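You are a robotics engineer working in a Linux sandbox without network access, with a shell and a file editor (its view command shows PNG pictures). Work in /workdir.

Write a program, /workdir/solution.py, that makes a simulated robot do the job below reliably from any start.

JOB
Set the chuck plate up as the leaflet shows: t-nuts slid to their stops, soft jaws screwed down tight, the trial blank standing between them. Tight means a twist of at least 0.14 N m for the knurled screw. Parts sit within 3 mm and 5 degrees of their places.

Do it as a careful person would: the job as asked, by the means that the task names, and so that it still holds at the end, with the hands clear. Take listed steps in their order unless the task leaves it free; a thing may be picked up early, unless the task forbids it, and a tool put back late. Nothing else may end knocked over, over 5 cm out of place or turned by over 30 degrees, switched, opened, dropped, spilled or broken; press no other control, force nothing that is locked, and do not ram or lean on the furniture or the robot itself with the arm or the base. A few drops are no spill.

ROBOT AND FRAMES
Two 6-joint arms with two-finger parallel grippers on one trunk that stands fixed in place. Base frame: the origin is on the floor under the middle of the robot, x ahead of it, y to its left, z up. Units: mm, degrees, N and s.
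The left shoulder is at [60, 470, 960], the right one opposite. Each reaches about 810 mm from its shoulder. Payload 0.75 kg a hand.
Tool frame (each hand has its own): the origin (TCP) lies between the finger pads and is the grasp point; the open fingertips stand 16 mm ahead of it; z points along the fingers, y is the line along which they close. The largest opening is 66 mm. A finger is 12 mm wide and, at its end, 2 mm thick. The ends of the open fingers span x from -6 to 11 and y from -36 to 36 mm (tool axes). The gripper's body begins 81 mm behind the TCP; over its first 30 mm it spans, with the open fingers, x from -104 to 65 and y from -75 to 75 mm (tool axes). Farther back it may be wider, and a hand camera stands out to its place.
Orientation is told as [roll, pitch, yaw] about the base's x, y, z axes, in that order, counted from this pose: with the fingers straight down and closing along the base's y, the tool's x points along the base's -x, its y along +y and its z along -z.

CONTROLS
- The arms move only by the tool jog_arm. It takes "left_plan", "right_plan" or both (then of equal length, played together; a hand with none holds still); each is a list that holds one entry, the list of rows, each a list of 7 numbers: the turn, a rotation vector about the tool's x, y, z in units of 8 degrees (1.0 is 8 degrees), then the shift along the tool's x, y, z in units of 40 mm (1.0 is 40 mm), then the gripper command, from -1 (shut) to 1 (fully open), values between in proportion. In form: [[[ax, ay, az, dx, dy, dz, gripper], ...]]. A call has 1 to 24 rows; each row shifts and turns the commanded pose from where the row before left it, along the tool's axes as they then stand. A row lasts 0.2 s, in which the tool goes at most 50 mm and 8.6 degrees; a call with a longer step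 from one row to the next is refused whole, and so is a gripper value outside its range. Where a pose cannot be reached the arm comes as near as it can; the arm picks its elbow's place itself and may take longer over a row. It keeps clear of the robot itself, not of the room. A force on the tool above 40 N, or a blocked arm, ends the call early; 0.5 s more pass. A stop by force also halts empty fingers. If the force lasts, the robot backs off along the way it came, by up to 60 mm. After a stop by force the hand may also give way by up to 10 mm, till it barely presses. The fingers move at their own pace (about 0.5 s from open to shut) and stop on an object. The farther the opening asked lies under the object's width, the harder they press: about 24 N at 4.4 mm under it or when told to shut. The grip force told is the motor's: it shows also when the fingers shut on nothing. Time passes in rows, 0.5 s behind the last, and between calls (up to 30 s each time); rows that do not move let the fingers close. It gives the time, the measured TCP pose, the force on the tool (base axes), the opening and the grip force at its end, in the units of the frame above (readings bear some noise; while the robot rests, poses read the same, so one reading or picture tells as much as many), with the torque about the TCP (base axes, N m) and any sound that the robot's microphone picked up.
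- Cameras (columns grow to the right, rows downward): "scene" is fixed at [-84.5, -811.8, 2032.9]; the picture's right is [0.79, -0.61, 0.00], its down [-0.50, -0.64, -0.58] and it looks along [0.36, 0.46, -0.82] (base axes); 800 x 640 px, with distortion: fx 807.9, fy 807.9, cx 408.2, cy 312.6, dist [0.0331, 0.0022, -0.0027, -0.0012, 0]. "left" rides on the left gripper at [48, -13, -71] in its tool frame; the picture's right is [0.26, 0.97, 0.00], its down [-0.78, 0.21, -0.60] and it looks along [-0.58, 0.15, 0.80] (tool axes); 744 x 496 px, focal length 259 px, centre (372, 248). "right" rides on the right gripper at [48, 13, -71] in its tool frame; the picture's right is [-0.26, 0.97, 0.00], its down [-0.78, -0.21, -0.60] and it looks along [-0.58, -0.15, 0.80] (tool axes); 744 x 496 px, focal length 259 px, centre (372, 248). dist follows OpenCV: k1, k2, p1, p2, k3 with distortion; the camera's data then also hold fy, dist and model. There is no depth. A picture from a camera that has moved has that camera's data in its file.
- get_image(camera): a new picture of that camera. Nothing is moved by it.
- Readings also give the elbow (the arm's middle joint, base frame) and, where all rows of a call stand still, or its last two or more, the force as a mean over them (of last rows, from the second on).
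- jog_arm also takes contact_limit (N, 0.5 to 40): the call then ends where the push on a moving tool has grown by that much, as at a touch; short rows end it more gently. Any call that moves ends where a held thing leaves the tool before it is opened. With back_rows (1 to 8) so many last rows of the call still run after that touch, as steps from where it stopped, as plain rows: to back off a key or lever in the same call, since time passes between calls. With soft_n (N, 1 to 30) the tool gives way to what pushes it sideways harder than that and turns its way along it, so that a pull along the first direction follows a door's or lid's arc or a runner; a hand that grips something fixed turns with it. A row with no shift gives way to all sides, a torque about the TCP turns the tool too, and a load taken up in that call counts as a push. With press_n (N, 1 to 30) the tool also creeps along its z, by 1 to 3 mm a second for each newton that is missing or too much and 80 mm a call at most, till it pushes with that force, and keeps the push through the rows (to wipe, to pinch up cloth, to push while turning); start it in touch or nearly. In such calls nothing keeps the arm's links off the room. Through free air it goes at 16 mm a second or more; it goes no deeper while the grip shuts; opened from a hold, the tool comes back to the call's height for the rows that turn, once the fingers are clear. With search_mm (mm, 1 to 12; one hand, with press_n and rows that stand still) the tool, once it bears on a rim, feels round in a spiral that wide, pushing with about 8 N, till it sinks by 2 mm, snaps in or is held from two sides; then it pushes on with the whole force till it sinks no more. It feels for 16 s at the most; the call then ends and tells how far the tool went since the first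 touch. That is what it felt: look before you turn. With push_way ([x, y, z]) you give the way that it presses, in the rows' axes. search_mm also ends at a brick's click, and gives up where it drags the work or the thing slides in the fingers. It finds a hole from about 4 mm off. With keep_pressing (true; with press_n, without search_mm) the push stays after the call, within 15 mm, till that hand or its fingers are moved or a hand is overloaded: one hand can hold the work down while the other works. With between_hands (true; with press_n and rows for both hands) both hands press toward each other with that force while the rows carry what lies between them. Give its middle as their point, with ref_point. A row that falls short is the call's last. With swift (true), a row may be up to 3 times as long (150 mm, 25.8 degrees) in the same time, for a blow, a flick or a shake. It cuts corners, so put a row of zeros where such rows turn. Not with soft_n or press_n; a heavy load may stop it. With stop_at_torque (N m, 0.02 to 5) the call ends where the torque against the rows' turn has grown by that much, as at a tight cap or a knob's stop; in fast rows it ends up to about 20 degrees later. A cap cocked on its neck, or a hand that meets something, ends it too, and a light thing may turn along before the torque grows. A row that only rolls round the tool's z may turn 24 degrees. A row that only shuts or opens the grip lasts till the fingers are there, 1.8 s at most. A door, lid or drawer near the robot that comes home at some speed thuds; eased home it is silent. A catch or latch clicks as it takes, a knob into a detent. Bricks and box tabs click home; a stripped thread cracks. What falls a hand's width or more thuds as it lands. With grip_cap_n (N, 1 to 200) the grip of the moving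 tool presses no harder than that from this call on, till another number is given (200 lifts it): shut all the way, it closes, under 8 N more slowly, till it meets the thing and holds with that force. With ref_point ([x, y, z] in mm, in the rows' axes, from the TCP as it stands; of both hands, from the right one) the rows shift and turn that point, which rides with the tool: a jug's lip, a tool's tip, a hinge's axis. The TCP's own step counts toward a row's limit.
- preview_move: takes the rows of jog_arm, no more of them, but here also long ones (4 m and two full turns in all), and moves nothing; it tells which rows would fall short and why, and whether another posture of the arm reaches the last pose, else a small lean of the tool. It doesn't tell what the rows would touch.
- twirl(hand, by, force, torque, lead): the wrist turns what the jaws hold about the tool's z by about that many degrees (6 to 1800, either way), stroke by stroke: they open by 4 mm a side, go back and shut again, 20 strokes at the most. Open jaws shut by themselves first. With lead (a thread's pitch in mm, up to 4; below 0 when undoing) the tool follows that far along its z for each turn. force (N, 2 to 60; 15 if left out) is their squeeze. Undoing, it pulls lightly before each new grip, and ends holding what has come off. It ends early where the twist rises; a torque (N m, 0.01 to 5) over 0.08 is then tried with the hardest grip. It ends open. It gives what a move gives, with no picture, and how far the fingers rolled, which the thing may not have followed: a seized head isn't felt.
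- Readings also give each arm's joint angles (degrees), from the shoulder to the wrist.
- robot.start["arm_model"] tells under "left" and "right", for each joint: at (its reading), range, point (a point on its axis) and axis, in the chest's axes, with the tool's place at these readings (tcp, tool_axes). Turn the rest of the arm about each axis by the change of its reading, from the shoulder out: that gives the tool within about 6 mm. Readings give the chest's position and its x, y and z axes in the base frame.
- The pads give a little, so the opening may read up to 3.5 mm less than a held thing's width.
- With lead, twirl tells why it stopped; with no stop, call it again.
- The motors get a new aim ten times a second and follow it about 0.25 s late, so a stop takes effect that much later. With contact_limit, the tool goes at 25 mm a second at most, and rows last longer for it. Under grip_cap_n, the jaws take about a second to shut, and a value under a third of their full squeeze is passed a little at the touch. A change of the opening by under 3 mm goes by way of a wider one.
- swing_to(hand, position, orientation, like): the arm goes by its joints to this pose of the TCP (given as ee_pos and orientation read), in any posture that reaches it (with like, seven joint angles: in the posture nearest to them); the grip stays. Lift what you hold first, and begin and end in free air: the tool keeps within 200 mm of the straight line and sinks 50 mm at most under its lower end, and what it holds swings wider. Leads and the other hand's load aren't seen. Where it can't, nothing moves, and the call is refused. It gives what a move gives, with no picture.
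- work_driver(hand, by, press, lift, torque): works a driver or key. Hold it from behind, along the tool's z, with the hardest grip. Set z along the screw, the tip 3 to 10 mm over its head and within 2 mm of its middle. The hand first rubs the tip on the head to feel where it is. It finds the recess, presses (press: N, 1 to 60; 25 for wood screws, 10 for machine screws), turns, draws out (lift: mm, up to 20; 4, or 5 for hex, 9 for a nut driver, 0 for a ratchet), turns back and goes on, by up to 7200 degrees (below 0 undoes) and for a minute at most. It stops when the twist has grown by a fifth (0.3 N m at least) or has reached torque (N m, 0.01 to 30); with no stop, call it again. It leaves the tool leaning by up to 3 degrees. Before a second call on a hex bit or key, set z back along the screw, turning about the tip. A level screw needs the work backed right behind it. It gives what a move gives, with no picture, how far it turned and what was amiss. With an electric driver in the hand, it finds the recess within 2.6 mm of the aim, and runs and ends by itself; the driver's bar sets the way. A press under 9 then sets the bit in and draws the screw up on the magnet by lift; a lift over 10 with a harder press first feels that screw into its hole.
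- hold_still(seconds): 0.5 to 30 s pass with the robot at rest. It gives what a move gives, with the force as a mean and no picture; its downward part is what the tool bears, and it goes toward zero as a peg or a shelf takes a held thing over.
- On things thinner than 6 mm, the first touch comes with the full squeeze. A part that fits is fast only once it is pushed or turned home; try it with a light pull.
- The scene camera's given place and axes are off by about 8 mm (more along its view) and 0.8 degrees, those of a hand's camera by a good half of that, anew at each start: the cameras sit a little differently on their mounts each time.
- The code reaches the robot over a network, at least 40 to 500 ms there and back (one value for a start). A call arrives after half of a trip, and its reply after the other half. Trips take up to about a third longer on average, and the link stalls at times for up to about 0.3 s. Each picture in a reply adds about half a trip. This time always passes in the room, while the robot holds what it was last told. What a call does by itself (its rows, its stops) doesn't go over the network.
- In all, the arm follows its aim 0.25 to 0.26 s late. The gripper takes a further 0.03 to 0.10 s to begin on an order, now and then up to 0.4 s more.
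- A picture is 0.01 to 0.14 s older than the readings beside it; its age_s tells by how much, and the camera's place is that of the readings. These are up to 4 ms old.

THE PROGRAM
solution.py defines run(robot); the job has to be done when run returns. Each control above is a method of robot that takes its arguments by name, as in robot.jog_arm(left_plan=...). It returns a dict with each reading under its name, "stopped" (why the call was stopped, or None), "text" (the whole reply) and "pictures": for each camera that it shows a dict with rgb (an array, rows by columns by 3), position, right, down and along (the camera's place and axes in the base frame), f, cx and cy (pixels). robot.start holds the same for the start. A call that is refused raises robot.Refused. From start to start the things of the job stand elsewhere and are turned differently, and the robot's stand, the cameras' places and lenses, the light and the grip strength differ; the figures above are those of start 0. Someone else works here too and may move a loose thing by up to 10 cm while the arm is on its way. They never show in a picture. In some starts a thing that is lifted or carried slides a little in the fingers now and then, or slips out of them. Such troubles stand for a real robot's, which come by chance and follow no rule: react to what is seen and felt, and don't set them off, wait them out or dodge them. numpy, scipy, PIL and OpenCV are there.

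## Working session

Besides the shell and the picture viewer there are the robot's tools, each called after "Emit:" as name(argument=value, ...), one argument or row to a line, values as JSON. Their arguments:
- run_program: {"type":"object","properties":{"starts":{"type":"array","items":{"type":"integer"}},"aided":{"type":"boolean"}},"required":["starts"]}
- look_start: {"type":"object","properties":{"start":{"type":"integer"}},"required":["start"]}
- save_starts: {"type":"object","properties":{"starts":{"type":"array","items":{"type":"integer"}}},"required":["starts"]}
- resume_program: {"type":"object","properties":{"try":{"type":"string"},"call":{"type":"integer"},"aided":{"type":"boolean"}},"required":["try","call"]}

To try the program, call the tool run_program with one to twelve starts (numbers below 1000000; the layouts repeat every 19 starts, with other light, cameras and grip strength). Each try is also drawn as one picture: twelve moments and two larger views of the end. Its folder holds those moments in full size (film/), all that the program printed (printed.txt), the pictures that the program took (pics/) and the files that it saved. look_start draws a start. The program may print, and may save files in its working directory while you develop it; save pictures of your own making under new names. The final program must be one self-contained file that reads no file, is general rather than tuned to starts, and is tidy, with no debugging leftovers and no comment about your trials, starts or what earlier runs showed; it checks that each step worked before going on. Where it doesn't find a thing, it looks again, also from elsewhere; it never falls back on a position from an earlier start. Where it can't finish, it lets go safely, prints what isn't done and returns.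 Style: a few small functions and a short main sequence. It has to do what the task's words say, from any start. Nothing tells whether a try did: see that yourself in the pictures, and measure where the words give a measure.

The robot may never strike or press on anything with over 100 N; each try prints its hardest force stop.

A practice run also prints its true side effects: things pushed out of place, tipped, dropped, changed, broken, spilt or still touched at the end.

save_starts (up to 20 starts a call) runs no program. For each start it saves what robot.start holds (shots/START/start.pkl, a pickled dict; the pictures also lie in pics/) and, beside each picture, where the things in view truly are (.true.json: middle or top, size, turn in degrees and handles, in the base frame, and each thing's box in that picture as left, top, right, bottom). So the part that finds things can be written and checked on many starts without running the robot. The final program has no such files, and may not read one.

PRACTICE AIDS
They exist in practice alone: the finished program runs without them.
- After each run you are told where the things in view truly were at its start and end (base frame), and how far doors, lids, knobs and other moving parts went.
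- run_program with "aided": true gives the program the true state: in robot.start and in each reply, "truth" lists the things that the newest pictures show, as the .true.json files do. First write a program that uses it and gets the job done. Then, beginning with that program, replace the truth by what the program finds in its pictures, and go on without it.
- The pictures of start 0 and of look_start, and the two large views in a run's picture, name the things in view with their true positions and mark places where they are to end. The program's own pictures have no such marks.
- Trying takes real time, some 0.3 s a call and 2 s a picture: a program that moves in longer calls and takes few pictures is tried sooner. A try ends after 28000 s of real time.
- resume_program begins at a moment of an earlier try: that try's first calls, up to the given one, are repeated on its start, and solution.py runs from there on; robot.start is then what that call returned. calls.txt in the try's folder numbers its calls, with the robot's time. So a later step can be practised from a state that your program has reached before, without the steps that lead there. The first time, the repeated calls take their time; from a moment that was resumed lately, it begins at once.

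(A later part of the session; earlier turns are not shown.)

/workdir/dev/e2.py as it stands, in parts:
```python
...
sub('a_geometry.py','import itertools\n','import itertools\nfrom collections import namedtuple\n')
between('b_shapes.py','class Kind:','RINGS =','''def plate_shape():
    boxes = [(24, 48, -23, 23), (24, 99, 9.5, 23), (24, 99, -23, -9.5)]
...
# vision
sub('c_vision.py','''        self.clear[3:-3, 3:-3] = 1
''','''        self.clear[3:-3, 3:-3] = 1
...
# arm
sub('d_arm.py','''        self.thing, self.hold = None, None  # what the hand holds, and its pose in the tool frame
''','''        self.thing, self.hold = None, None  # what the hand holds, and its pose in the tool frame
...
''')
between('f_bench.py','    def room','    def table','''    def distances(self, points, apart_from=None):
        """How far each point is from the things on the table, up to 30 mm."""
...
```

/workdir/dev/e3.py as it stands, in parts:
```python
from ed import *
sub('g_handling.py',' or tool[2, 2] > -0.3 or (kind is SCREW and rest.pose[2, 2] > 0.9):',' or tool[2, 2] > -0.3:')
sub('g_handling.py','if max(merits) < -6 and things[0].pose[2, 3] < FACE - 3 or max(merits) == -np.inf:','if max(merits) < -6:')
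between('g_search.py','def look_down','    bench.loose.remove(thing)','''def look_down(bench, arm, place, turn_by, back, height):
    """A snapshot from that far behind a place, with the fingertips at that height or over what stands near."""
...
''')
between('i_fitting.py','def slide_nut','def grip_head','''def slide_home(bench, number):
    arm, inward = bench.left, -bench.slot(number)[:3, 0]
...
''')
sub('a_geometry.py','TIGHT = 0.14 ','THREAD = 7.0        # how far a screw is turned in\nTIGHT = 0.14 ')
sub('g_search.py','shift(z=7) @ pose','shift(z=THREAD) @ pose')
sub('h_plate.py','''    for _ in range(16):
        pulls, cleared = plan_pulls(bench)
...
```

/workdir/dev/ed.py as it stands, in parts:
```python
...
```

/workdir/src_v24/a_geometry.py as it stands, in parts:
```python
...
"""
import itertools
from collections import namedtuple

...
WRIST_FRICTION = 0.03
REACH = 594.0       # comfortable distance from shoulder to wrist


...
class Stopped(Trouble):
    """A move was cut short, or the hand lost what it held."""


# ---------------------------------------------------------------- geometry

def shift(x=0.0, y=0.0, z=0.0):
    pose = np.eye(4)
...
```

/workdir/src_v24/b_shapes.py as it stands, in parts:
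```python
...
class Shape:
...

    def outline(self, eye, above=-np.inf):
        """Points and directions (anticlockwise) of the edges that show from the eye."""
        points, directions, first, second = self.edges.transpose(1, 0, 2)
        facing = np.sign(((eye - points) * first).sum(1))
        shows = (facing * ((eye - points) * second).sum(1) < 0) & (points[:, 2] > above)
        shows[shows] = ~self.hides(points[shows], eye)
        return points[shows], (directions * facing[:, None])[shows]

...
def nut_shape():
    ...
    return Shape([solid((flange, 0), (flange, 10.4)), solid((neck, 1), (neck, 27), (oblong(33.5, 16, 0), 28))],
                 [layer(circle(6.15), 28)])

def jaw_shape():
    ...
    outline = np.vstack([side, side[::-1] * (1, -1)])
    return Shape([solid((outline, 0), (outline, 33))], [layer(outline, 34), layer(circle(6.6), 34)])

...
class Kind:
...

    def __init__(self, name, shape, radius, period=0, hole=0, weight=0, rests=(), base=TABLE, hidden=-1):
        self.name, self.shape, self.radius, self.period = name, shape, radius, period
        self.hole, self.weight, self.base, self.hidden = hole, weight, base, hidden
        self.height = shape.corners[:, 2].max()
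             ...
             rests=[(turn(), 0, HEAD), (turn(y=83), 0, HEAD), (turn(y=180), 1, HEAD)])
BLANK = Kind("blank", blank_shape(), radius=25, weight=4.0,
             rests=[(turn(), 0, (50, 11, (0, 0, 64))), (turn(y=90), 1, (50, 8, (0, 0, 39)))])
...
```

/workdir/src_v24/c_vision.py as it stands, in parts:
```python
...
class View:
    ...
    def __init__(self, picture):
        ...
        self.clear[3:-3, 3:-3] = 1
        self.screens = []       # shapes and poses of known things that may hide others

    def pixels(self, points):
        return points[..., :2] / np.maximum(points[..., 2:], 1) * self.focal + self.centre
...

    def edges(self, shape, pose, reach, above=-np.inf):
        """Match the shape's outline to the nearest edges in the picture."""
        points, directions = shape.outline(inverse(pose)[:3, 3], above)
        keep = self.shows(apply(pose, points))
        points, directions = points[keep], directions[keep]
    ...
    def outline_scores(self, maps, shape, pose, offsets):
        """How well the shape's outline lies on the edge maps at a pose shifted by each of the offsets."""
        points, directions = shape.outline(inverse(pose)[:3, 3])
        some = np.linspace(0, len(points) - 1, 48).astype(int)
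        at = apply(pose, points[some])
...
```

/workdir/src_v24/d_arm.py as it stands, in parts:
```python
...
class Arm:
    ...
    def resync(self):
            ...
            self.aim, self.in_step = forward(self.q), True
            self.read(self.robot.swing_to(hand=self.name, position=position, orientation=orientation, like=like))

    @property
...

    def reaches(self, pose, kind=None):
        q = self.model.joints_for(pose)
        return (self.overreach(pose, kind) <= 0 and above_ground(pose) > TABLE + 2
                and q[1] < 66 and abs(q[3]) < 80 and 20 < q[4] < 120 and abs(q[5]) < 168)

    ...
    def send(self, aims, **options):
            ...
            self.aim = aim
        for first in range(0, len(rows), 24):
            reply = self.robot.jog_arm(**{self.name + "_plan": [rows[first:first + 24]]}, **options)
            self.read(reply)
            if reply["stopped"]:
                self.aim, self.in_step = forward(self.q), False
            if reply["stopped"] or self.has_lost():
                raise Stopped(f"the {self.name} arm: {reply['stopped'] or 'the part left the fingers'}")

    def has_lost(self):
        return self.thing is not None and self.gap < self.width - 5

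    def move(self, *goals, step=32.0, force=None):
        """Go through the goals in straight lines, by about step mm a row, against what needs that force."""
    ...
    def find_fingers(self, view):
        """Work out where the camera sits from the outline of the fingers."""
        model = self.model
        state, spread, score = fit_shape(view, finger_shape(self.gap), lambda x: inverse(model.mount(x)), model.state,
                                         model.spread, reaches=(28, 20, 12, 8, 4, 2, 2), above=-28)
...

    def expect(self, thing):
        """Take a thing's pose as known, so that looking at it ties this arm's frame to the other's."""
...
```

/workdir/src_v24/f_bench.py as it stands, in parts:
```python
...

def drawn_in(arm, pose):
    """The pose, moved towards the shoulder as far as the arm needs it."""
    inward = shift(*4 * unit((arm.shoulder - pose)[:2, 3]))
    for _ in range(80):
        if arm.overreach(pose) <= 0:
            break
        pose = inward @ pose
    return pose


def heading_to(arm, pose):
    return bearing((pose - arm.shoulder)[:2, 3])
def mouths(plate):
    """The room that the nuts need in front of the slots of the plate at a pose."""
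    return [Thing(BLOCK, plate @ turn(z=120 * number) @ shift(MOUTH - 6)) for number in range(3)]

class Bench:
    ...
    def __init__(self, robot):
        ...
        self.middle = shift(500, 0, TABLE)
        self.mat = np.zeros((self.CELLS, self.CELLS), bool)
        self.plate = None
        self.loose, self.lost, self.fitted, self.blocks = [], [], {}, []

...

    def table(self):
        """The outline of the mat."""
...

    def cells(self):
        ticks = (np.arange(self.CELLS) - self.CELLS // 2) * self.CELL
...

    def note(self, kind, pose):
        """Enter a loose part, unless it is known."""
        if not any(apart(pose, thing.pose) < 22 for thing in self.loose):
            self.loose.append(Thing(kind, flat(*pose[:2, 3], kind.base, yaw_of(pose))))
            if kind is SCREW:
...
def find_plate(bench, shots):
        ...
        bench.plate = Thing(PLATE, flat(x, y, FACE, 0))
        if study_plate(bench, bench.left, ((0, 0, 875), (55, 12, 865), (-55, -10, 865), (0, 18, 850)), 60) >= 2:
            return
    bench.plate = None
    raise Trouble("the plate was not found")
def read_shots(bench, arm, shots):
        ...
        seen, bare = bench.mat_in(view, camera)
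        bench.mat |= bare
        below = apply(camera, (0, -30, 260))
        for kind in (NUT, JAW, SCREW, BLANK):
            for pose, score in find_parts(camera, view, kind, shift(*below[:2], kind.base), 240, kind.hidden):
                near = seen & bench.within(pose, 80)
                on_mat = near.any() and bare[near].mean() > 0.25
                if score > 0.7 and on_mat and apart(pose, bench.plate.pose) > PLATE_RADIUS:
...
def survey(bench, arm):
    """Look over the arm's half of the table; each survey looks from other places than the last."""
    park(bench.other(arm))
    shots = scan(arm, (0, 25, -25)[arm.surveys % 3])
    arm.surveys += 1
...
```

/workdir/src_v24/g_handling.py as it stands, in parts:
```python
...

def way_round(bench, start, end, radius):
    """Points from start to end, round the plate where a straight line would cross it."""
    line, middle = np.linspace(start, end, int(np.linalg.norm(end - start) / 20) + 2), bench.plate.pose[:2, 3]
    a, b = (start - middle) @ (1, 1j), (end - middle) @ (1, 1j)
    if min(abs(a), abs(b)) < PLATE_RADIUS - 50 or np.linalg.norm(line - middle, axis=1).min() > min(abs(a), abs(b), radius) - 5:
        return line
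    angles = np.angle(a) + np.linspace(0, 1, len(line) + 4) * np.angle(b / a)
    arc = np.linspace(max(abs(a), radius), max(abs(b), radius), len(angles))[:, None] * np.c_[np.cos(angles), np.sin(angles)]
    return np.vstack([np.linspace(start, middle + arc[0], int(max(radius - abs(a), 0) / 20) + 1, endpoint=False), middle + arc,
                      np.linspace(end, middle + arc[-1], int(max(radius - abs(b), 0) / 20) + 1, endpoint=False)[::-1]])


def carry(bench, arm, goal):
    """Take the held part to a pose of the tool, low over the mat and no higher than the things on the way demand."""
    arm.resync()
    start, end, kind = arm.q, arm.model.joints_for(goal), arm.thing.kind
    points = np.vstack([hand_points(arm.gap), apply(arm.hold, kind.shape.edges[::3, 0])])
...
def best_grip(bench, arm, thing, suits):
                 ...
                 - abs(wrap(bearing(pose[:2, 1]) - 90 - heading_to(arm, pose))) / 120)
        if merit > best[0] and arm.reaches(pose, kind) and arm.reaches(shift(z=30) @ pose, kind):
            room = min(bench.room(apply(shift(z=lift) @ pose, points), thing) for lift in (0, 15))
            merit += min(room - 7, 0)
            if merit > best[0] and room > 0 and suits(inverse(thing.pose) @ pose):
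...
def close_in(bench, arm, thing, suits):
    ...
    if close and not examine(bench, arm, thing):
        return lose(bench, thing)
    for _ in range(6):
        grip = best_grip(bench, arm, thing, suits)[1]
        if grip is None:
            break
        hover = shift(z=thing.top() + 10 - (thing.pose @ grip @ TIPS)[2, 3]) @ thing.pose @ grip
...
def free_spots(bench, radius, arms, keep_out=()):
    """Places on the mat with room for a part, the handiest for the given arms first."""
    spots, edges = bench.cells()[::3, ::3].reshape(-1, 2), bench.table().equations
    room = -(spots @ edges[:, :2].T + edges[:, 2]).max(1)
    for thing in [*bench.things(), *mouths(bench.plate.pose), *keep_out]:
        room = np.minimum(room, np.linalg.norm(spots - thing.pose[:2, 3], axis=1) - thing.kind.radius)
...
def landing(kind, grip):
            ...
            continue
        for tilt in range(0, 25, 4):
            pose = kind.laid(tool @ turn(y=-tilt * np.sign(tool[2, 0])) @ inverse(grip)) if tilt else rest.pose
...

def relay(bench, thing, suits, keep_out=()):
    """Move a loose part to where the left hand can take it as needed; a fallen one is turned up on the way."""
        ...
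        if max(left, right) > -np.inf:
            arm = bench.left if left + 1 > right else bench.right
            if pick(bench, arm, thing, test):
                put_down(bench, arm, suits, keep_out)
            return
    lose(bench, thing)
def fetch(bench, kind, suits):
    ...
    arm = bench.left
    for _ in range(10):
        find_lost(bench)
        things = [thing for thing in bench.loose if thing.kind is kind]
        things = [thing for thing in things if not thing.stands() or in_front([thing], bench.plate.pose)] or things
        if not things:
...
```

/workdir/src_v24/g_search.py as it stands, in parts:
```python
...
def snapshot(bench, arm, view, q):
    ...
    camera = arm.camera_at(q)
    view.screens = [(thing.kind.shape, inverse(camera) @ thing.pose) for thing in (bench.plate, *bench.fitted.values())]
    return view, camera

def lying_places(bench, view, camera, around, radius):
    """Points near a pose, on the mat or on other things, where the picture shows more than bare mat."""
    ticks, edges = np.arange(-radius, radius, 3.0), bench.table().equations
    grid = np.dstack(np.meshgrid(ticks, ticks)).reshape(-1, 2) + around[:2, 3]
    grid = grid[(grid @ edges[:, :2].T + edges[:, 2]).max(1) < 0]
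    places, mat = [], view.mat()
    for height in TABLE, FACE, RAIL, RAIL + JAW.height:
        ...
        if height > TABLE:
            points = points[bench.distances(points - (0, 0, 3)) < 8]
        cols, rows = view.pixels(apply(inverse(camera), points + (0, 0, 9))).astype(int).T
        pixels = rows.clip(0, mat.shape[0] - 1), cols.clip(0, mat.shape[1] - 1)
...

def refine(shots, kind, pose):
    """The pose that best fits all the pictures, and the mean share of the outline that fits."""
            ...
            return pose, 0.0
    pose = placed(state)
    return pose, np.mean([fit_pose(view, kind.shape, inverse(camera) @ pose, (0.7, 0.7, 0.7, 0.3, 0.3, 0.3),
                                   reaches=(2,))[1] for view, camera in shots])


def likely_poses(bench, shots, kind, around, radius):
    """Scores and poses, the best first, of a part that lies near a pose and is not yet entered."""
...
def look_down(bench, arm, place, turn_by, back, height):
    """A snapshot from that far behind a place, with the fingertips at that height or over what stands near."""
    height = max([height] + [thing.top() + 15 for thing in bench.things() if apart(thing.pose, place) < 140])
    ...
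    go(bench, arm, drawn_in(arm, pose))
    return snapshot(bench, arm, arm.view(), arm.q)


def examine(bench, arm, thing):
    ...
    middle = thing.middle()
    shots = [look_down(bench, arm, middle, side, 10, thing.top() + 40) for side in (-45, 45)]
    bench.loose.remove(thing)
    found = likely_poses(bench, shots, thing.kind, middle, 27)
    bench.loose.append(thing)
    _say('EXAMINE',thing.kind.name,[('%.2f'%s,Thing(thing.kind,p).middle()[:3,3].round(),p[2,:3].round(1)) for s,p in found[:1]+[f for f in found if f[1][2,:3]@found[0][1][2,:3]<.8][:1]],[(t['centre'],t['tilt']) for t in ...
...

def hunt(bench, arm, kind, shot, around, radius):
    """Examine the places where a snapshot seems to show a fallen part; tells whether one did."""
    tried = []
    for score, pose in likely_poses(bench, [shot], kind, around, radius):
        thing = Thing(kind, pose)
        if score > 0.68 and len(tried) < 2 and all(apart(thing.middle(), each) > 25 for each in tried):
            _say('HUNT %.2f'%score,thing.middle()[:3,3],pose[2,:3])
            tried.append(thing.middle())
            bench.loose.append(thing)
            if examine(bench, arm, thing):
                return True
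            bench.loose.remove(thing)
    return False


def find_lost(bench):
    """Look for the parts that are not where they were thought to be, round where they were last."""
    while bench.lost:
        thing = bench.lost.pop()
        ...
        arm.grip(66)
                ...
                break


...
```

View /workdir/v/m.jpg

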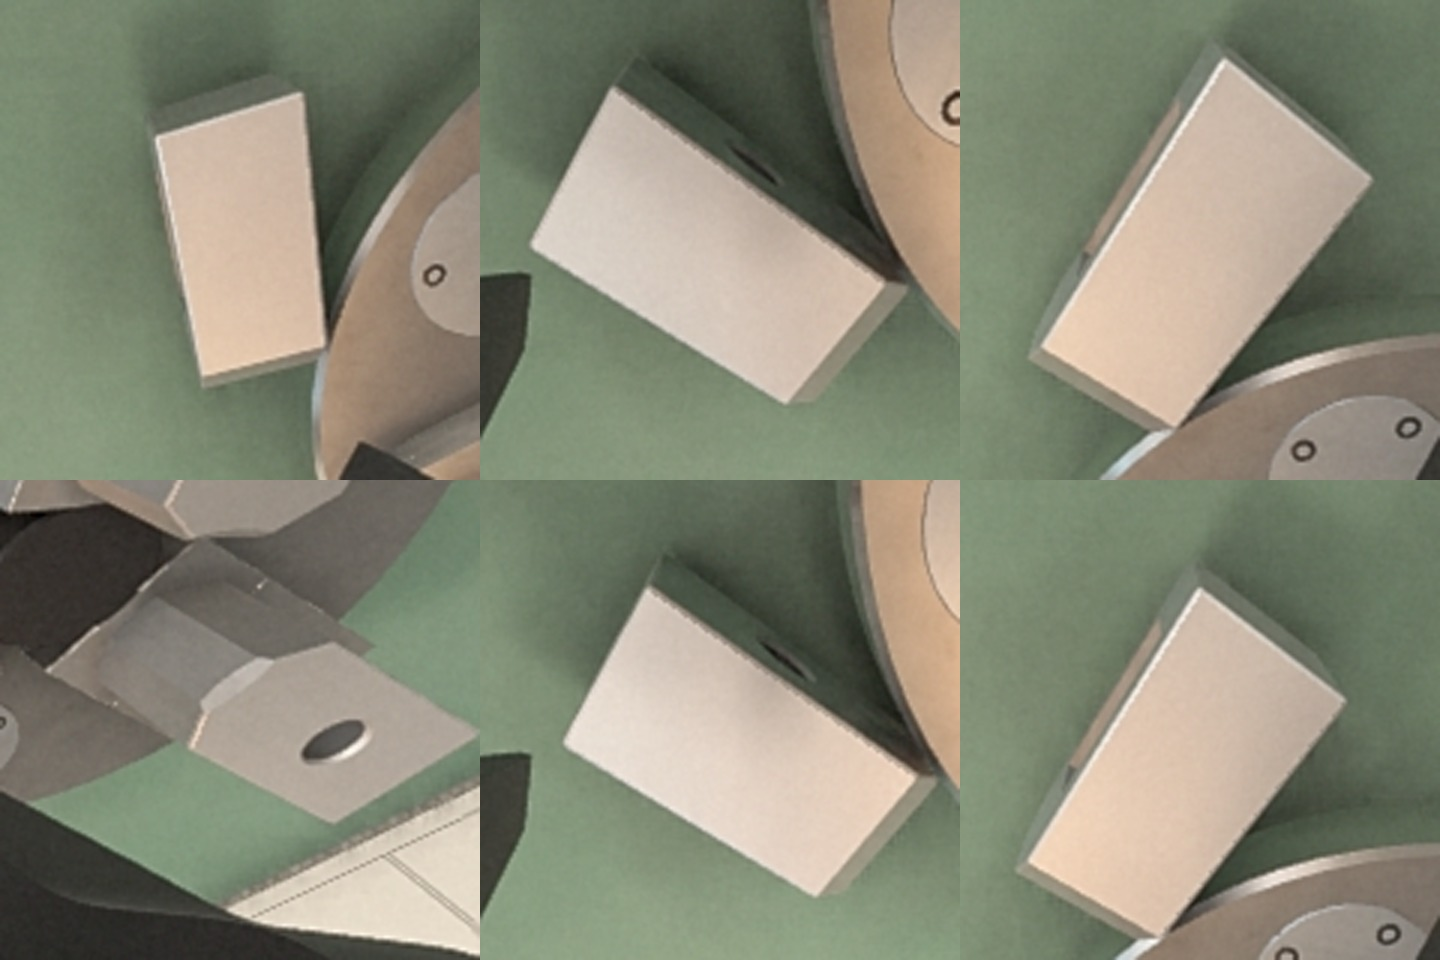

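```bash
cd /workdir/dev; cat > e7.py <<'E'
from ed import *
# ---- budget
sub('a_geometry.py','''REACH = 594.0       # comfortable distance from shoulder to wrist
''','''REACH = 594.0       # the farthest and the nearest that the wrist comes to its shoulder
NEAREST = 238.0
DEPTH = 160.0       # how far the free mat runs on behind the plate's middle
PATIENCE = 2700.0   # seconds after which nothing more is searched for or tried again
''')
sub('a_geometry.py','''    """A move was cut short, or the hand lost what it held."""
''','''    """A move was cut short, or the hand lost what it held."""


class OutOfTime(Exception):
    """The job has taken too long."""
''')
# ---- shapes
sub('b_shapes.py','''    def outline(self, eye, above=-np.inf):
        """Points and directions (anticlockwise) of the edges that show from the eye."""
        points, directions, first, second = self.edges.transpose(1, 0, 2)
        facing = np.sign(((eye - points) * first).sum(1))
        shows = (facing * ((eye - points) * second).sum(1) < 0) & (points[:, 2] > above)
''','''    def outline(self, eye, above=-np.inf, up=None):
        """Points and directions (anticlockwise) of the outline, and of the rim of a side turned up."""
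        points, directions, first, second = self.edges.transpose(1, 0, 2)
        facing = np.sign(((eye - points) * first).sum(1))
        shows = facing * ((eye - points) * second).sum(1) < 0
        if up is not None and up[2] < 0.9:
            shows |= (np.maximum(first @ up, second @ up) > 0.95) & ((first * second).sum(1) < 0.8)
        shows &= points[:, 2] > above
''')
sub('b_shapes.py','''    return Shape([solid((outline, 0), (outline, 33))], [layer(outline, 34), layer(circle(6.6), 34)])''',
'''    pocket = np.array([(-18.5, -9.5), (18.5, -9.5), (18.5, 9.5), (-18.5, 9.5)])
    return Shape([solid((outline, 0), (outline, 33))],
                 [layer(outline, 34), layer(circle(6.6), 34), layer(pocket, 0)])''')
sub('b_shapes.py','''                 [layer(circle(6.15), 28)])''','''                 [layer(circle(6.15), 28), layer(circle(6.15), 0)])''')
sub('b_shapes.py','''    def __init__(self, name, shape, radius, period=0, hole=0, weight=0, rests=(), base=TABLE, hidden=-1):
        self.name, self.shape, self.radius, self.period = name, shape, radius, period
''','''    def __init__(self, name, shape, radius, count=3, period=0, hole=0, weight=0, rests=(), base=TABLE, hidden=-1):
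        self.name, self.shape, self.radius, self.count, self.period = name, shape, radius, count, period
''')
sub('b_shapes.py','''radius=25, weight=4.0,''','''radius=25, count=1, weight=4.0,''')
# ---- vision
sub('c_vision.py','''        self.screens = []       # shapes and poses of known things that may hide others
''','''        self.screens = []       # shapes and poses of known things that may hide others
        self.up = None          # the vertical, where parts may lie on their side
''')
sub('c_vision.py','''    def edges(self, shape, pose, reach, above=-np.inf):
        """Match the shape's outline to the nearest edges in the picture."""
        points, directions = shape.outline(inverse(pose)[:3, 3], above)
''','''    def outline(self, shape, pose, above=-np.inf):
        return shape.outline(inverse(pose)[:3, 3], above, None if self.up is None else self.up @ pose[:3, :3])

    def edges(self, shape, pose, reach, above=-np.inf):
        """Match the shape's outline to the nearest edges in the picture."""
        points, directions = self.outline(shape, pose, above)
''')
sub('c_vision.py','''        points, directions = shape.outline(inverse(pose)[:3, 3])
        some''','''        points, directions = self.outline(shape, pose)
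        some''')
# ---- arm
sub('d_arm.py','''            self.read(self.robot.swing_to(hand=self.name, position=position, orientation=orientation, like=like))
''','''            with contextlib.suppress(self.robot.Refused):
                self.read(self.robot.swing_to(hand=self.name, position=position, orientation=orientation, like=like))
''')
sub('a_geometry.py','import itertools\n','import contextlib\nimport itertools\n')
sub('d_arm.py','''    def reaches(self, pose, kind=None):
        q = self.model.joints_for(pose)
        return (self.overreach(pose, kind) <= 0 and above_ground(pose) > TABLE + 2
''','''    def cramped(self, pose):
        return np.linalg.norm(wrist_of(pose) - self.shoulder[:3, 3]) < NEAREST

    def reaches(self, pose, kind=None):
        q = self.model.joints_for(pose)
        return (self.overreach(pose, kind) <= 0 and not self.cramped(pose) and above_ground(pose) > TABLE + 2
''')
between('d_arm.py','''        for first in range(0, len(rows), 24):''','''    def has_lost''','''        for first in range(0, len(rows), 24):
            try:
                self.read(self.robot.jog_arm(**{self.name + "_plan": [rows[first:first + 24]]}, **options))
                why = self.reply["stopped"] or next((key for key in self.reply if "out of reach" in key), None)
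            except self.robot.Refused as refusal:
                why = str(refusal)
            if why:
                self.aim, self.in_step = forward(self.q), False
            if why or self.has_lost():
                raise Stopped(f"the {self.name} arm: {why or 'the part left the fingers'}")

''')
between('d_arm.py','''        model = self.model
        state, spread, score = fit_shape(view, finger_shape(self.gap), lambda x: inverse(model.mount(x))''','''    def expect''','''        model, reaches = self.model, (28, 28, 20, 20, 12, 12, 8, 8, 6, 4, 2, 8, 8, 6, 6, 4, 2, 2)
        for aside in (0, 0, 0), *np.eye(3) * 5, *np.eye(3) * -5:
            guess = model.state.copy()
            guess[Calibration.MOUNT][:3] = aside
            state, spread, score = fit_shape(view, finger_shape(self.gap), lambda x: inverse(model.mount(x)),
                                             model.state, model.spread, guess, reaches, above=-28)
            if score > 0.85:
                model.state, model.spread, self.knows_fingers = state, spread, True
                return

''')
# ---- bench
between('f_bench.py','def drawn_in','def heading_to','''def drawn_in(arm, pose):
    """The pose, moved towards the shoulder or away from it as far as the arm needs it."""
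    inward = 4 * unit((arm.shoulder - pose)[:2, 3])
    for _ in range(80):
        if arm.overreach(pose) <= 0 and not arm.cramped(pose):
            break
        pose = shift(*-inward if arm.cramped(pose) else inward) @ pose
    return pose


''')
sub('f_bench.py','''        self.plate = None
        self.loose,''','''        self.plate, self.back = None, np.inf
        self.loose,''')
between('f_bench.py','    def table(self):','    def cells','''    def inset(self, points):
        """How far each point lies inside the outline of the free mat."""
        if self.edges is None:
            self.edges = ConvexHull(self.cells()[cv2.erode(np.uint8(self.mat), np.ones((5, 5))) > 0]).equations
        inside = -(points[..., :2] @ self.edges[:, :2].T + self.edges[:, 2]).max(-1)
        return np.minimum(inside, self.back - points[..., 0])

''')
sub('f_bench.py','''        self.mat = np.zeros((self.CELLS, self.CELLS), bool)
''','''        self.mat, self.edges = np.zeros((self.CELLS, self.CELLS), bool), None
''')
sub('f_bench.py','''    def note(self, kind, pose):
        """Enter a loose part, unless it is known."""
        if not any(apart(pose, thing.pose) < 22 for thing in self.loose):
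''','''    def lacks(self, kind):
        return sum(thing.kind is kind for thing in self.things()) < kind.count

    def check_time(self):
        if max(self.left.reply["time"], self.right.reply["time"]) > PATIENCE:
            raise OutOfTime("it takes too long")

    def note(self, kind, pose):
        """Enter a loose part, unless it is known."""
        if self.lacks(kind) and not any(apart(pose, thing.middle()) < 22 for thing in self.loose):
''')
sub('f_bench.py','''60) >= 2:
            return''','''60) >= 2:
            bench.back = bench.plate.pose[0, 3] + DEPTH
            return''')
sub('f_bench.py','''        bench.mat |= bare
        below = apply(camera, (0, -30, 260))
        for kind in (NUT, JAW, SCREW, BLANK):
''','''        bench.mat, bench.edges = bench.mat | bare, None
        below = apply(camera, (0, -30, 260))
        for kind in filter(bench.lacks, (NUT, JAW, SCREW, BLANK)):
''')
sub('f_bench.py','''near.any() and bare[near].mean() > 0.25''','''near.any() and bare[near].mean() > 0.25 and pose[0, 3] < bench.back''')
sub('f_bench.py','''    park(bench.other(arm))
    shots = scan''','''    bench.check_time()
    park(bench.other(arm))
    shots = scan''')
# ---- handling
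between('g_handling.py','def way_round','def carry','''def way_round(bench, start, end, radius):
    """Points from start to end, round the plate at that radius where a straight line would cross it."""
    line, middle = np.linspace(start, end, int(np.linalg.norm(end - start) / 20) + 2), bench.plate.pose[:2, 3]
    a, b = (start - middle) @ (1, 1j), (end - middle) @ (1, 1j)
    nearer = min(abs(a), abs(b), radius)
    if nearer < PLATE_RADIUS - 50 or np.linalg.norm(line - middle, axis=1).min() > nearer - 5:
        return line
    arc = radius * a / abs(a) * np.exp(1j * np.angle(b / a) * np.linspace(0, 1, 25))
    free = [point for point in arc if all(((each - point) / point).real < 0.01 for each in (a, b))] or [arc[12]]
    corners = np.array([a, *free, b])
    run = np.r_[0, np.cumsum(abs(np.diff(corners)))]
    way = np.interp(np.linspace(0, run[-1], int(run[-1] / 20) + 2), run, corners)
    return middle + np.c_[way.real, way.imag]


''')
sub('g_handling.py','''        if merit > best[0] and arm.reaches(pose, kind) and arm.reaches(shift(z=30) @ pose, kind):
''','''        if merit > best[0] and arm.reaches(pose, kind) and arm.reaches(shift(z=30) @ pose, kind):
            merit -= max(arm.overreach(pose, kind) + 26, 0) / 16
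''')
sub('g_handling.py','''    spots, edges = bench.cells()[::3, ::3].reshape(-1, 2), bench.table().equations
    room = -(spots @ edges[:, :2].T + edges[:, 2]).max(1)
''','''    spots = bench.cells()[::3, ::3].reshape(-1, 2)
    room = bench.inset(spots)
''')
sub('g_handling.py','''        for tilt in range(0, 25, 4):''','''        for tilt in range(0, min(25, int(420 / apply(rest.pose, kind.middle)[2])), 4):''')
sub('g_handling.py','''def relay(bench''','''def shoves(bench, arm, thing):
    """Ways to push a part 45 mm on with the fingertips: their merit, the tool's first pose and the direction."""
    points, middle = apply(thing.pose, thing.kind.shape.edges[::3, 0]), thing.middle()[:3, 3]
    fingers, tight = hand_points(12), min(bench.room(points + (0, 0, 3), thing), 3)
    for angle, back in itertools.product(range(0, 360, 20), (0, 1)):
        way = apply(turn(z=angle), (1, 0, 0))
        behind = middle + way * (((points - middle) @ way).min() - 15)
        start = tool_pose(*behind[:2], points[:, 2].min() + 6, angle + 180 * back, 12 - 24 * back)
        poses = [shift(z=45) @ start] + [shift(*way * step) @ start for step in (0, 20, 40, 55)]
        rooms = [bench.room(points + way * step + (0, 0, 3), thing) for step in (10, 25, 45)]
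        if (min(rooms) > tight - 4 and bench.inset(middle + 45 * way) > 35 and all(map(arm.reaches, poses))
                and min(bench.room(apply(pose, fingers), thing) for pose in poses) > 2):
            yield rooms[-1] - abs(arm.model.joints_for(start)[5]) / 30 - 5 * (arm is bench.right), start, way


def shove(bench, thing):
    """Push a part that leaves the fingers no room out into the open."""
    options = [(*option, arm) for arm in (bench.left, bench.right) for option in shoves(bench, arm, thing)]
    if not options:
        lose(bench, thing)
        raise Trouble(f"the {thing.kind.name} lies where the fingers cannot get at it")
    _, start, way, arm = max(options, key=lambda option: option[0])
    _say('SHOVE',thing.middle()[:3,3],way)
    arm.grip(12)
    go(bench, arm, drawn_in(arm, shift(z=thing.top() + 10 - (start @ TIPS)[2, 3]) @ start))
    arm.settle(start, 2)
    thing.pose = shift(*45 * way) @ thing.pose
    arm.move(shift(*55 * way) @ start, step=5)
    arm.move(shift(*45 * way) @ start, drawn_in(arm, shift(*45 * way + (0, 0, 45)) @ start), step=10)
    arm.grip(66)
    if not examine(bench, arm, thing):
        lose(bench, thing)


def relay(bench''')
sub('g_handling.py','''            return
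    lose(bench, thing)


def fetch''','''            return
    shove(bench, thing)


def fetch''')
sub('g_handling.py','''    for _ in range(10):
        find_lost(bench)
''','''    for _ in range(10):
        bench.check_time()
        find_lost(bench)
''')
sub('h_plate.py','''    edges = bench.table().equations
    for number''','''    for number''')
sub('h_plate.py','''-(edges[:, :2] @ after[:2, 3] + edges[:, 2]).max()''','''bench.inset(after[:2, 3])''')
sub('h_plate.py','''limit * len(tried))''','''min(limit * 2 ** (len(tried) - 1), 110))''')
sub('h_plate.py','''    for _ in range(16):
        find_lost''','''    for _ in range(16):
        bench.check_time()
        find_lost''')
# ---- search
sub('g_search.py','''    view.screens = [(thing.kind.shape, inverse(camera) @ thing.pose) for thing in (bench.plate, *bench.fitted.values())]
''','''    view.screens = [(thing.kind.shape, inverse(camera) @ thing.pose) for thing in bench.things()
                    if thing.kind is not BLOCK]
    view.up = camera[2, :3]
''')
sub('g_search.py','''    ticks, edges = np.arange(-radius, radius, 3.0), bench.table().equations
''','''    ticks = np.arange(-radius, radius, 3.0)
''')
sub('g_search.py','''    grid = grid[(grid @ edges[:, :2].T + edges[:, 2]).max(1) < 0]
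''','''    grid = grid[bench.inset(grid) > 0]
''')
sub('g_search.py','''            points = points[bench.distances(points - (0, 0, 3)) < 8]
''','''            points = points[np.linalg.norm(grid - bench.plate.pose[:2, 3], axis=1) < PLATE_RADIUS + 5]
            points = points[bench.distances(points - (0, 0, 3)) < 8]
''')
sub('g_search.py','''on the mat or on other things,''','''on the mat or on the plate,''')
sub('g_search.py','''    pose = placed(state)
    return pose, np.mean([fit_pose(view, kind.shape, inverse(camera) @ pose, (0.7, 0.7, 0.7, 0.3, 0.3, 0.3),
                                   reaches=(2,))[1] for view, camera in shots])
''','''    pose, scores, shares = placed(state), [], []
    for view, camera in shots:
        seen, score = fit_pose(view, kind.shape, inverse(camera) @ pose, (0.7, 0.7, 0.7, 0.3, 0.3, 0.3), reaches=(2,))
        scores.append(score)
        shares.append(view.shows(apply(seen, view.outline(kind.shape, seen)[0])).mean())
    return pose, np.mean(scores) * min(1, 0.55 + max(shares))
''')
sub('g_search.py','''    shots = [look_down(bench, arm, middle, side, 10, thing.top() + 40) for side in (-45, 45)]
    bench.loose.remove(thing)
    found = likely_poses(bench, shots, thing.kind, middle, 27)
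''','''    views = [(look_down(bench, arm, middle, side, 10, thing.top() + 40), arm.q) for side in (-45, 45)]
    bench.loose.remove(thing)
    found = likely_poses(bench, [snapshot(bench, arm, *each) for each in views], thing.kind, middle, 27)
''')
sub('g_search.py','''    """A snapshot from that far''','''    """A view from that far''')
sub('g_search.py','''    return snapshot(bench, arm, arm.view(), arm.q)
''','''    return arm.view()
''')
between('g_search.py','def find_lost','def search_table','''def find_lost(bench):
    """Look for the parts that are not where they were thought to be, round where they were last."""
    while bench.lost:
        thing = bench.lost.pop()
        arm = min(bench.left, bench.right, key=lambda each: apart(thing.pose, each.shoulder) - 80 * each.side)
        arm.grip(66)
        for turn_by, back in (0, 30), (55, 80), (-55, 80), (0, -70):
            if bench.lacks(thing.kind):
                view = look_down(bench, arm, thing.pose, turn_by, back, 890)
                read_shots(bench, arm, [(view, arm.q)])
            if bench.lacks(thing.kind):
                hunt(bench, arm, thing.kind, snapshot(bench, arm, view, arm.q), thing.pose, 150)


''')
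sub('g_search.py','''        if not any(thing.kind is kind for thing in bench.loose):
''','''        if bench.lacks(kind):
''')
between('g_search.py','def hunt','def find_lost','''def hunt(bench, arm, kind, shot, around, radius):
    """Examine the places where a snapshot seems to show a fallen part, and enter it if it is there."""
    bench.check_time()
    tried = []
    for score, pose in likely_poses(bench, [shot], kind, around, radius):
        thing = Thing(kind, pose)
        if score > 0.68 and len(tried) < 2 and all(apart(thing.middle(), each) > 25 for each in tried):
            _say('HUNT %.2f'%score,thing.middle()[:3,3],pose[2,:3])
            tried.append(thing.middle())
            bench.loose.append(thing)
            if examine(bench, arm, thing):
                return
            bench.loose.remove(thing)


''')
# ---- fitting
between('i_fitting.py','''        if side or apart(arm.pose, thing.pose) > 30:''','''        seen, score = fit_pose(view, kind.shape, inverse(camera) @ thing.pose, (2, 2, 1.5''','''        near = not side and apart(arm.pose, thing.pose) < 30
        view = arm.view() if near else look_down(bench, arm, thing.pose, side, 0, thing.top() + 25)
        view, camera = snapshot(bench, arm, view, arm.q)
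''')
sub('i_fitting.py','''            if attempt:
                recover(bench)
''','''            if attempt:
                recover(bench)
''')
sub('i_fitting.py','''    except Trouble as trouble:
        print(f"Gave up''','''    except (Trouble, OutOfTime) as trouble:
        print(f"Gave up''')
sub('i_fitting.py','''    arm = bench.left
    find_lost(bench)
    for thing in bench.loose:''','''    arm = bench.left
    bench.check_time()
    find_lost(bench)
    for thing in bench.loose:''')
E
python3 e7.py; grep -n "table()" ../src/*.py; cat > t9.py <<'E'
from lib import *
def load(run,n):
    st,L=pickle.load(open(f'/workdir/runs/{run}/log.pkl','rb')); d=pickle.load(open(f'/workdir/v/{run}_{n}.pkl','rb'))
    class R: start=st
    b=Bench(R); K={k.name:k for k in (NUT,JAW,SCREW,BLANK)}
    b.mat=d['mat']; b.plate=Thing(PLATE,d['plate']); b.loose=[Thing(K[k],p) for k,p in d['loose']]; b.blocks=[Thing(BLOCK,p) for p in d['blocks']]
    b.fitted={(K[k],i):Thing(K[k],p) for (k,i),p in d['fitted'].items()}; b.back=d['plate'][0,3]+200
    for a in b.left,b.right: a.model.state,a.model.spread,_=d['models'][a.name]
    def view(i):
        (h,p),=L[i-1][2]['pictures'].items(); p=dict(p); p['rgb']=cv2.imdecode(np.frombuffer(p['rgb'],np.uint8),1); a=b.left if h=='left' else b.right
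        q=joints(inverse(a.shoulder)@camera_pose(p)@inverse(a.model.nominal_mount)); v=View(p); v.cover(finger_shape(66),inverse(a.model.mount())); v.rgb=p['rgb']
        return a,v,q
    return b,view
def brief(k,f):
    out=[]
    for s,p in f:
        if all(apart(Thing(k,p).middle(),Thing(k,o).middle())>20 or p[2,:3]@o[2,:3]<.8 for _,o in out): out.append((s,p))
    return [('%.2f'%s,Thing(k,p).middle()[:3,3].round().tolist(),p[2,:3].round(1).tolist()) for s,p in out[:4]]
if __name__=='__main__':
    b,view=load('024_start16',349)
    t=time.time(); sh=snapshot(b,*view(349)); print(brief(JAW,likely_poses(b,[sh],JAW,shift(286,-3,780),150)),time.time()-t)
    for pair in (351,353),(357,359):
        t=time.time(); shots=[snapshot(b,*view(i)) for i in pair]; f=likely_poses(b,shots,JAW,shift(309,41,756),27); print(brief(JAW,f),time.time()-t)
    th=Thing(JAW,f[0][1]); b.loose.append(th)
    print([best_grip(b,a,th,leads_to(JAW,2))[0] for a in (b.left,b.right)])
    t=time.time(); print([(round(m),w.round(1)) for m,s,w in shoves(b,b.left,th)],time.time()-t)
    b,view=load('024_start10',330)
    for i in 330,332,334:
        t=time.time(); a,v,q=view(i); n=len(b.loose); read_shots(b,a,[(v,q)]); print(i,[(t.kind.name,t.pose[:2,3]) for t in b.loose[n:]],time.time()-t); del b.loose[n:]
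        print(brief(JAW,likely_poses(b,[snapshot(b,a,v,q)],JAW,shift(346,-53,740),150)),time.time()-t)
    for s,e in ((362,421),(293,27)),((300,-50),(520,180)),((414,400),(414,10)): print(way_round(b,np.array(s,float),np.array(e,float),148).round().tolist())
E
python3 t9.py
```

```text
[('0.87', [309.0, 41.0, 758.0], [-0.0, 1.0, 0.0]), ('0.84', [309.0, 41.0, 758.0], [-0.0, -1.0, -0.0]), ('0.72', [309.0, 41.0, 755.0], [0.0, -0.0, 1.0]), ('0.63', [310.0, 41.0, 756.0], [0.0, 0.0, -1.0])] 7.956053018569946
[('0.68', [309.0, 41.0, 755.0], [-0.0, -0.0, 1.0]), ('0.64', [309.0, 41.0, 756.0], [-0.1, 1.0, -0.0]), ('0.58', [309.0, 41.0, 756.0], [-0.0, 0.0, -1.0])] 6.612243890762329
[('0.68', [309.0, 41.0, 757.0], [-0.0, 1.0, -0.0]), ('0.66', [309.0, 41.0, 755.0], [-0.0, -0.0, 1.0]), ('0.59', [309.0, 41.0, 756.0], [-0.0, 0.0, -1.0]), ('0.56', [309.0, 41.0, 756.0], [0.0, -1.0, 0.0])] 6.921712875366211
[-inf, -inf]
[(24, array([ 0.2, -1. ,  0. ])), (21, array([ 0.2, -1. ,  0. ])), (14, array([ 0.5, -0.9,  0. ])), (-1, array([ 0.8, -0.6,  0. ])), (-5, array([ 0.8, -0.6,  0. ]))] 0.5347261428833008
330 [] 0.08933472633361816
[] 6.559397220611572
332 [] 0.07966184616088867
[('0.89', [327.0, -144.0, 756.0], [-0.0, 0.0, 1.0])] 6.911564826965332
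334 [] 0.08065414428710938
[('0.66', [346.0, 78.0, 804.0], [0.1, -0.1, -1.0]), ('0.65', [346.0, 78.0, 804.0], [0.1, 0.1, 1.0]), ('0.64', [346.0, 79.0, 805.0], [0.1, -1.0, 0.1]), ('0.64', [501.0, -178.0, 757.0], [0.0, 1.0, 0.0])] 7.277384281158447
[[362.0, 421.0], [356.0, 402.0], [349.0, 383.0], [343.0, 364.0], [336.0, 345.0], [330.0, 326.0], [323.0, 307.0], [317.0, 288.0], [311.0, 270.0], [304.0, 251.0], [298.0, 232.0], [291.0, 213.0], [285.0, 194.0], [278.0, 175.0], [272.0, 156.0], [267.0, 137.0], [265.0, 117.0], [265.0, 97.0], [268.0, 77.0], [274.0, 58.0], [282.0, 40.0], [293.0, 27.0]]
[[300.0, -50.0], [319.0, -48.0], [339.0, -46.0], [358.0, -44.0], [378.0, -42.0], [397.0, -40.0], [417.0, -38.0], [436.0, -37.0], [456.0, -32.0], [474.0, -25.0], [491.0, -16.0], [507.0, -5.0], [521.0, 9.0], [533.0, 24.0], [543.0, 41.0], [551.0, 59.0], [557.0, 78.0], [560.0, 97.0], [560.0, 116.0], [558.0, 136.0], [553.0, 155.0], [546.0, 173.0], [536.0, 190.0], [520.0, 180.0]]
[[414.0, 400.0], [424.0, 383.0], [434.0, 366.0], [444.0, 349.0], [453.0, 332.0], [463.0, 315.0], [473.0, 298.0], [483.0, 282.0], [493.0, 265.0], [503.0, 248.0], [513.0, 231.0], [523.0, 214.0], [532.0, 197.0], [542.0, 180.0], [550.0, 162.0], [556.0, 143.0], [559.0, 124.0], [560.0, 105.0], [558.0, 85.0], [554.0, 66.0], [547.0, 48.0], [538.0, 31.0], [526.0, 15.0], [513.0, 1.0], [497.0, -12.0], [481.0, -22.0], [463.0, -30.0], [444.0, -35.0], [425.0, -38.0], [415.0, -29.0], [414.0, -10.0], [414.0, 10.0]]
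```

```bash
cd /workdir/dev; cat > t10.py <<'E'
from t9 import *
def show(v,cam,kind,pose,k=3):
    seen,score=fit_pose(v,kind.shape,inverse(cam)@pose,(0.7,0.7,0.7,.3,.3,.3),reaches=(2,)); M=v.edges(kind.shape,seen,2)
    uv=v.pixels(apply(seen,M.points)); c=uv.mean(0).astype(int); box=[c[0]-75,c[1]-75,c[0]+75,c[1]+75]
    im=np.ascontiguousarray(crop(v.rgb[...,::-1],*box,k,.8,0))
    for P,w,px in zip(uv,M.weight/M.weight.max(),M.pixels):
        cv2.circle(im,tuple(((P-box[:2]+.5)*k).astype(int).tolist()),2,(0,255,0) if w>.3 and np.linalg.norm(P-px)<1 else (0,0,255),-1)
    cv2.putText(im,'%.2f'%score,(5,25),0,.8,(0,255,255),2); return im
if __name__=='__main__':
    b,view=load('024_start16',349)
    shots=[snapshot(b,*view(i)) for i in (351,353)]; f=likely_poses(b,shots,JAW,shift(309,41,756),27); ims=[]
    for up in (0,1,0),(0,0,1),(0,0,-1):
        p=[p for s,p in f if p[2,:3]@up>.9][0]; ims.append([show(v,c,JAW,p) for v,c in shots])
    mont([i[0] for i in ims]+[i[1] for i in ims],3,'/workdir/v/m.jpg')
E
python3 t10.py
```

```text
(no output)
```

View /workdir/v/m.jpg

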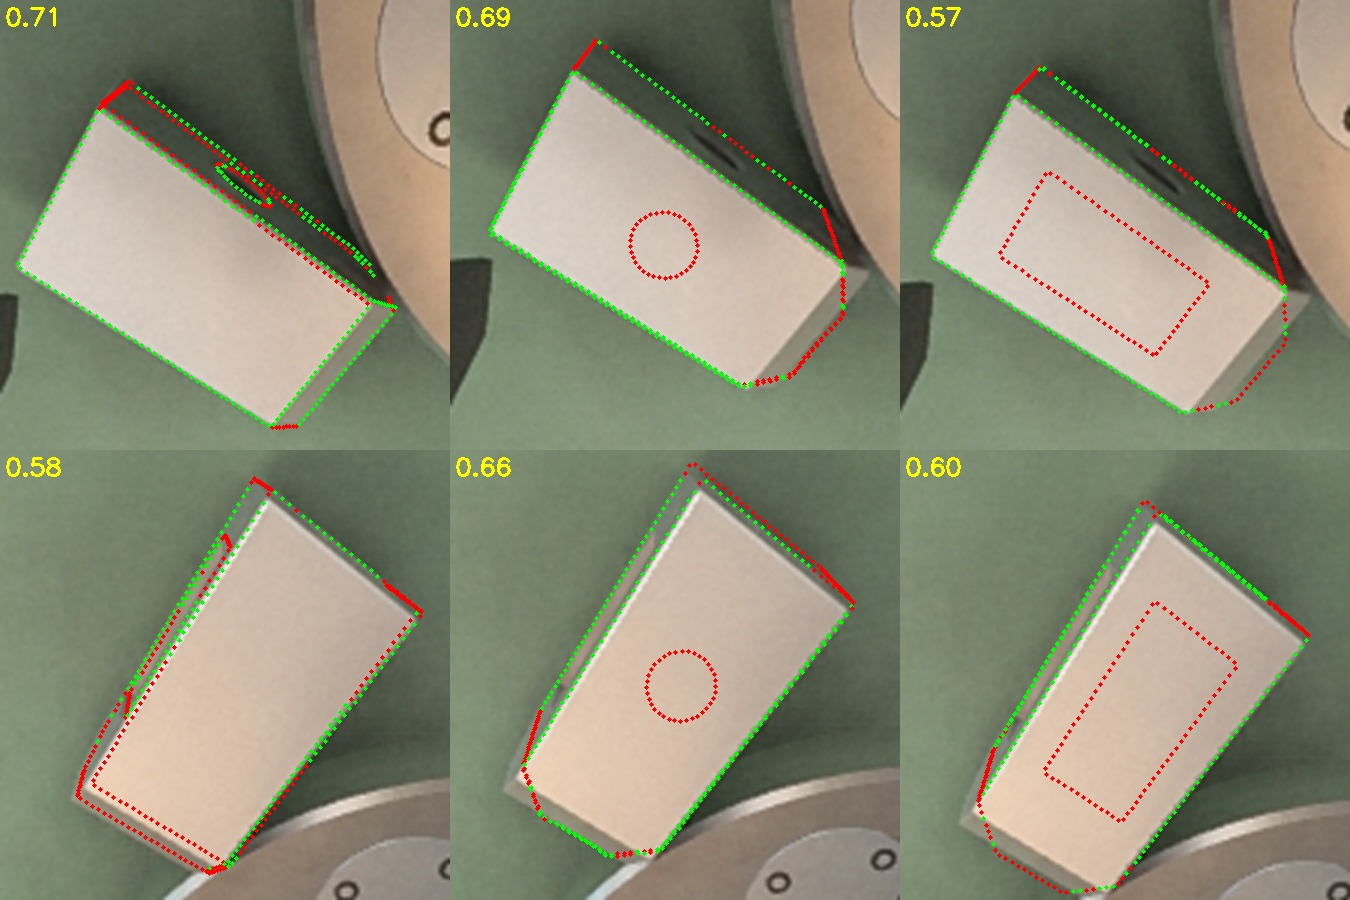

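```bash
cd /workdir/dev; python3 - <<'E'
from ed import *
between('g_search.py','    pose, scores, shares = placed(state), [], []','def likely_poses','''    pose, scores, shares = placed(state), [], []
    for view, camera in shots:
        seen, score = fit_pose(view, kind.shape, inverse(camera) @ pose, (1.5, 1.5, 1.5, 0.7, 0.7, 0.7), reaches=(5, 3, 2, 2))
        scores.append(score * (0.7 + 0.3 * hole_shows(view, kind, seen)))
        shares.append(view.shows(apply(seen, view.outline(kind.shape, seen)[0])).mean())
    return pose, np.mean(scores) * min(1, 0.55 + max(shares))


''')
sub('g_search.py','def refine(','''def hole_shows(view, kind, pose):
    """How clearly the hole in a part's top is seen, from 0 to 1; 1 where it cannot be seen."""
    inside, around = (apply(pose, layer(circle(radius, 12), kind.height)) for radius in (kind.hole / 2, kind.hole + 1.8))
    if not kind.hole or unit(inside[0]) @ pose[:3, 2] > -0.3 or not view.shows(inside).all():
        return 1.0
    inside, around = (np.median(view.sample(view.grey, view.pixels(points)[None])) for points in (inside, around))
    return np.clip((around - inside) / 0.2, 0, 1)


def refine(''')
E
python3 t9.py | cut -c1-260 | head -12
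```

```text
[('0.88', [309.0, 41.0, 758.0], [-0.0, 1.0, 0.0]), ('0.84', [309.0, 41.0, 758.0], [-0.0, -1.0, -0.0]), ('0.63', [310.0, 41.0, 756.0], [0.0, 0.0, -1.0]), ('0.57', [301.0, 47.0, 774.0], [-1.0, -0.0, -0.0])] 10.215152263641357
[('0.76', [309.0, 41.0, 756.0], [-0.1, 1.0, -0.0]), ('0.62', [309.0, 41.0, 756.0], [-0.0, 0.0, -1.0]), ('0.56', [308.0, 41.0, 755.0], [0.0, -1.0, -0.0])] 8.402293682098389
[('0.74', [309.0, 41.0, 757.0], [-0.0, 1.0, -0.0]), ('0.61', [309.0, 41.0, 756.0], [-0.0, 0.0, -1.0]), ('0.56', [309.0, 41.0, 756.0], [-0.0, -1.0, -0.0])] 9.004706621170044
[-inf, -inf]
[(24, array([ 0.2, -1. ,  0. ])), (21, array([ 0.2, -1. ,  0. ])), (14, array([ 0.5, -0.9,  0. ])), (-1, array([ 0.8, -0.6,  0. ])), (-5, array([ 0.8, -0.6,  0. ]))] 0.5563352108001709
330 [] 0.09805583953857422
[] 7.507948875427246
332 [] 0.08565855026245117
[('0.89', [327.0, -144.0, 756.0], [-0.0, 0.0, 1.0])] 7.595175743103027
334 [] 0.09198355674743652
[('0.81', [500.0, -179.0, 757.0], [0.0, 1.0, -0.0]), ('0.66', [346.0, 78.0, 804.0], [0.1, -0.1, -1.0]), ('0.65', [346.0, 78.0, 804.0], [0.1, 0.1, 1.0]), ('0.65', [346.0, 79.0, 805.0], [0.1, -1.0, 0.1])] 8.741219520568848
[[362.0, 421.0], [356.0, 402.0], [349.0, 383.0], [343.0, 364.0], [336.0, 345.0], [330.0, 326.0], [323.0, 307.0], [317.0, 288.0], [311.0, 270.0], [304.0, 251.0], [298.0, 232.0], [291.0, 213.0], [285.0, 194.0], [278.0, 175.0], [272.0, 156.0], [267.0, 137.0], [26
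```

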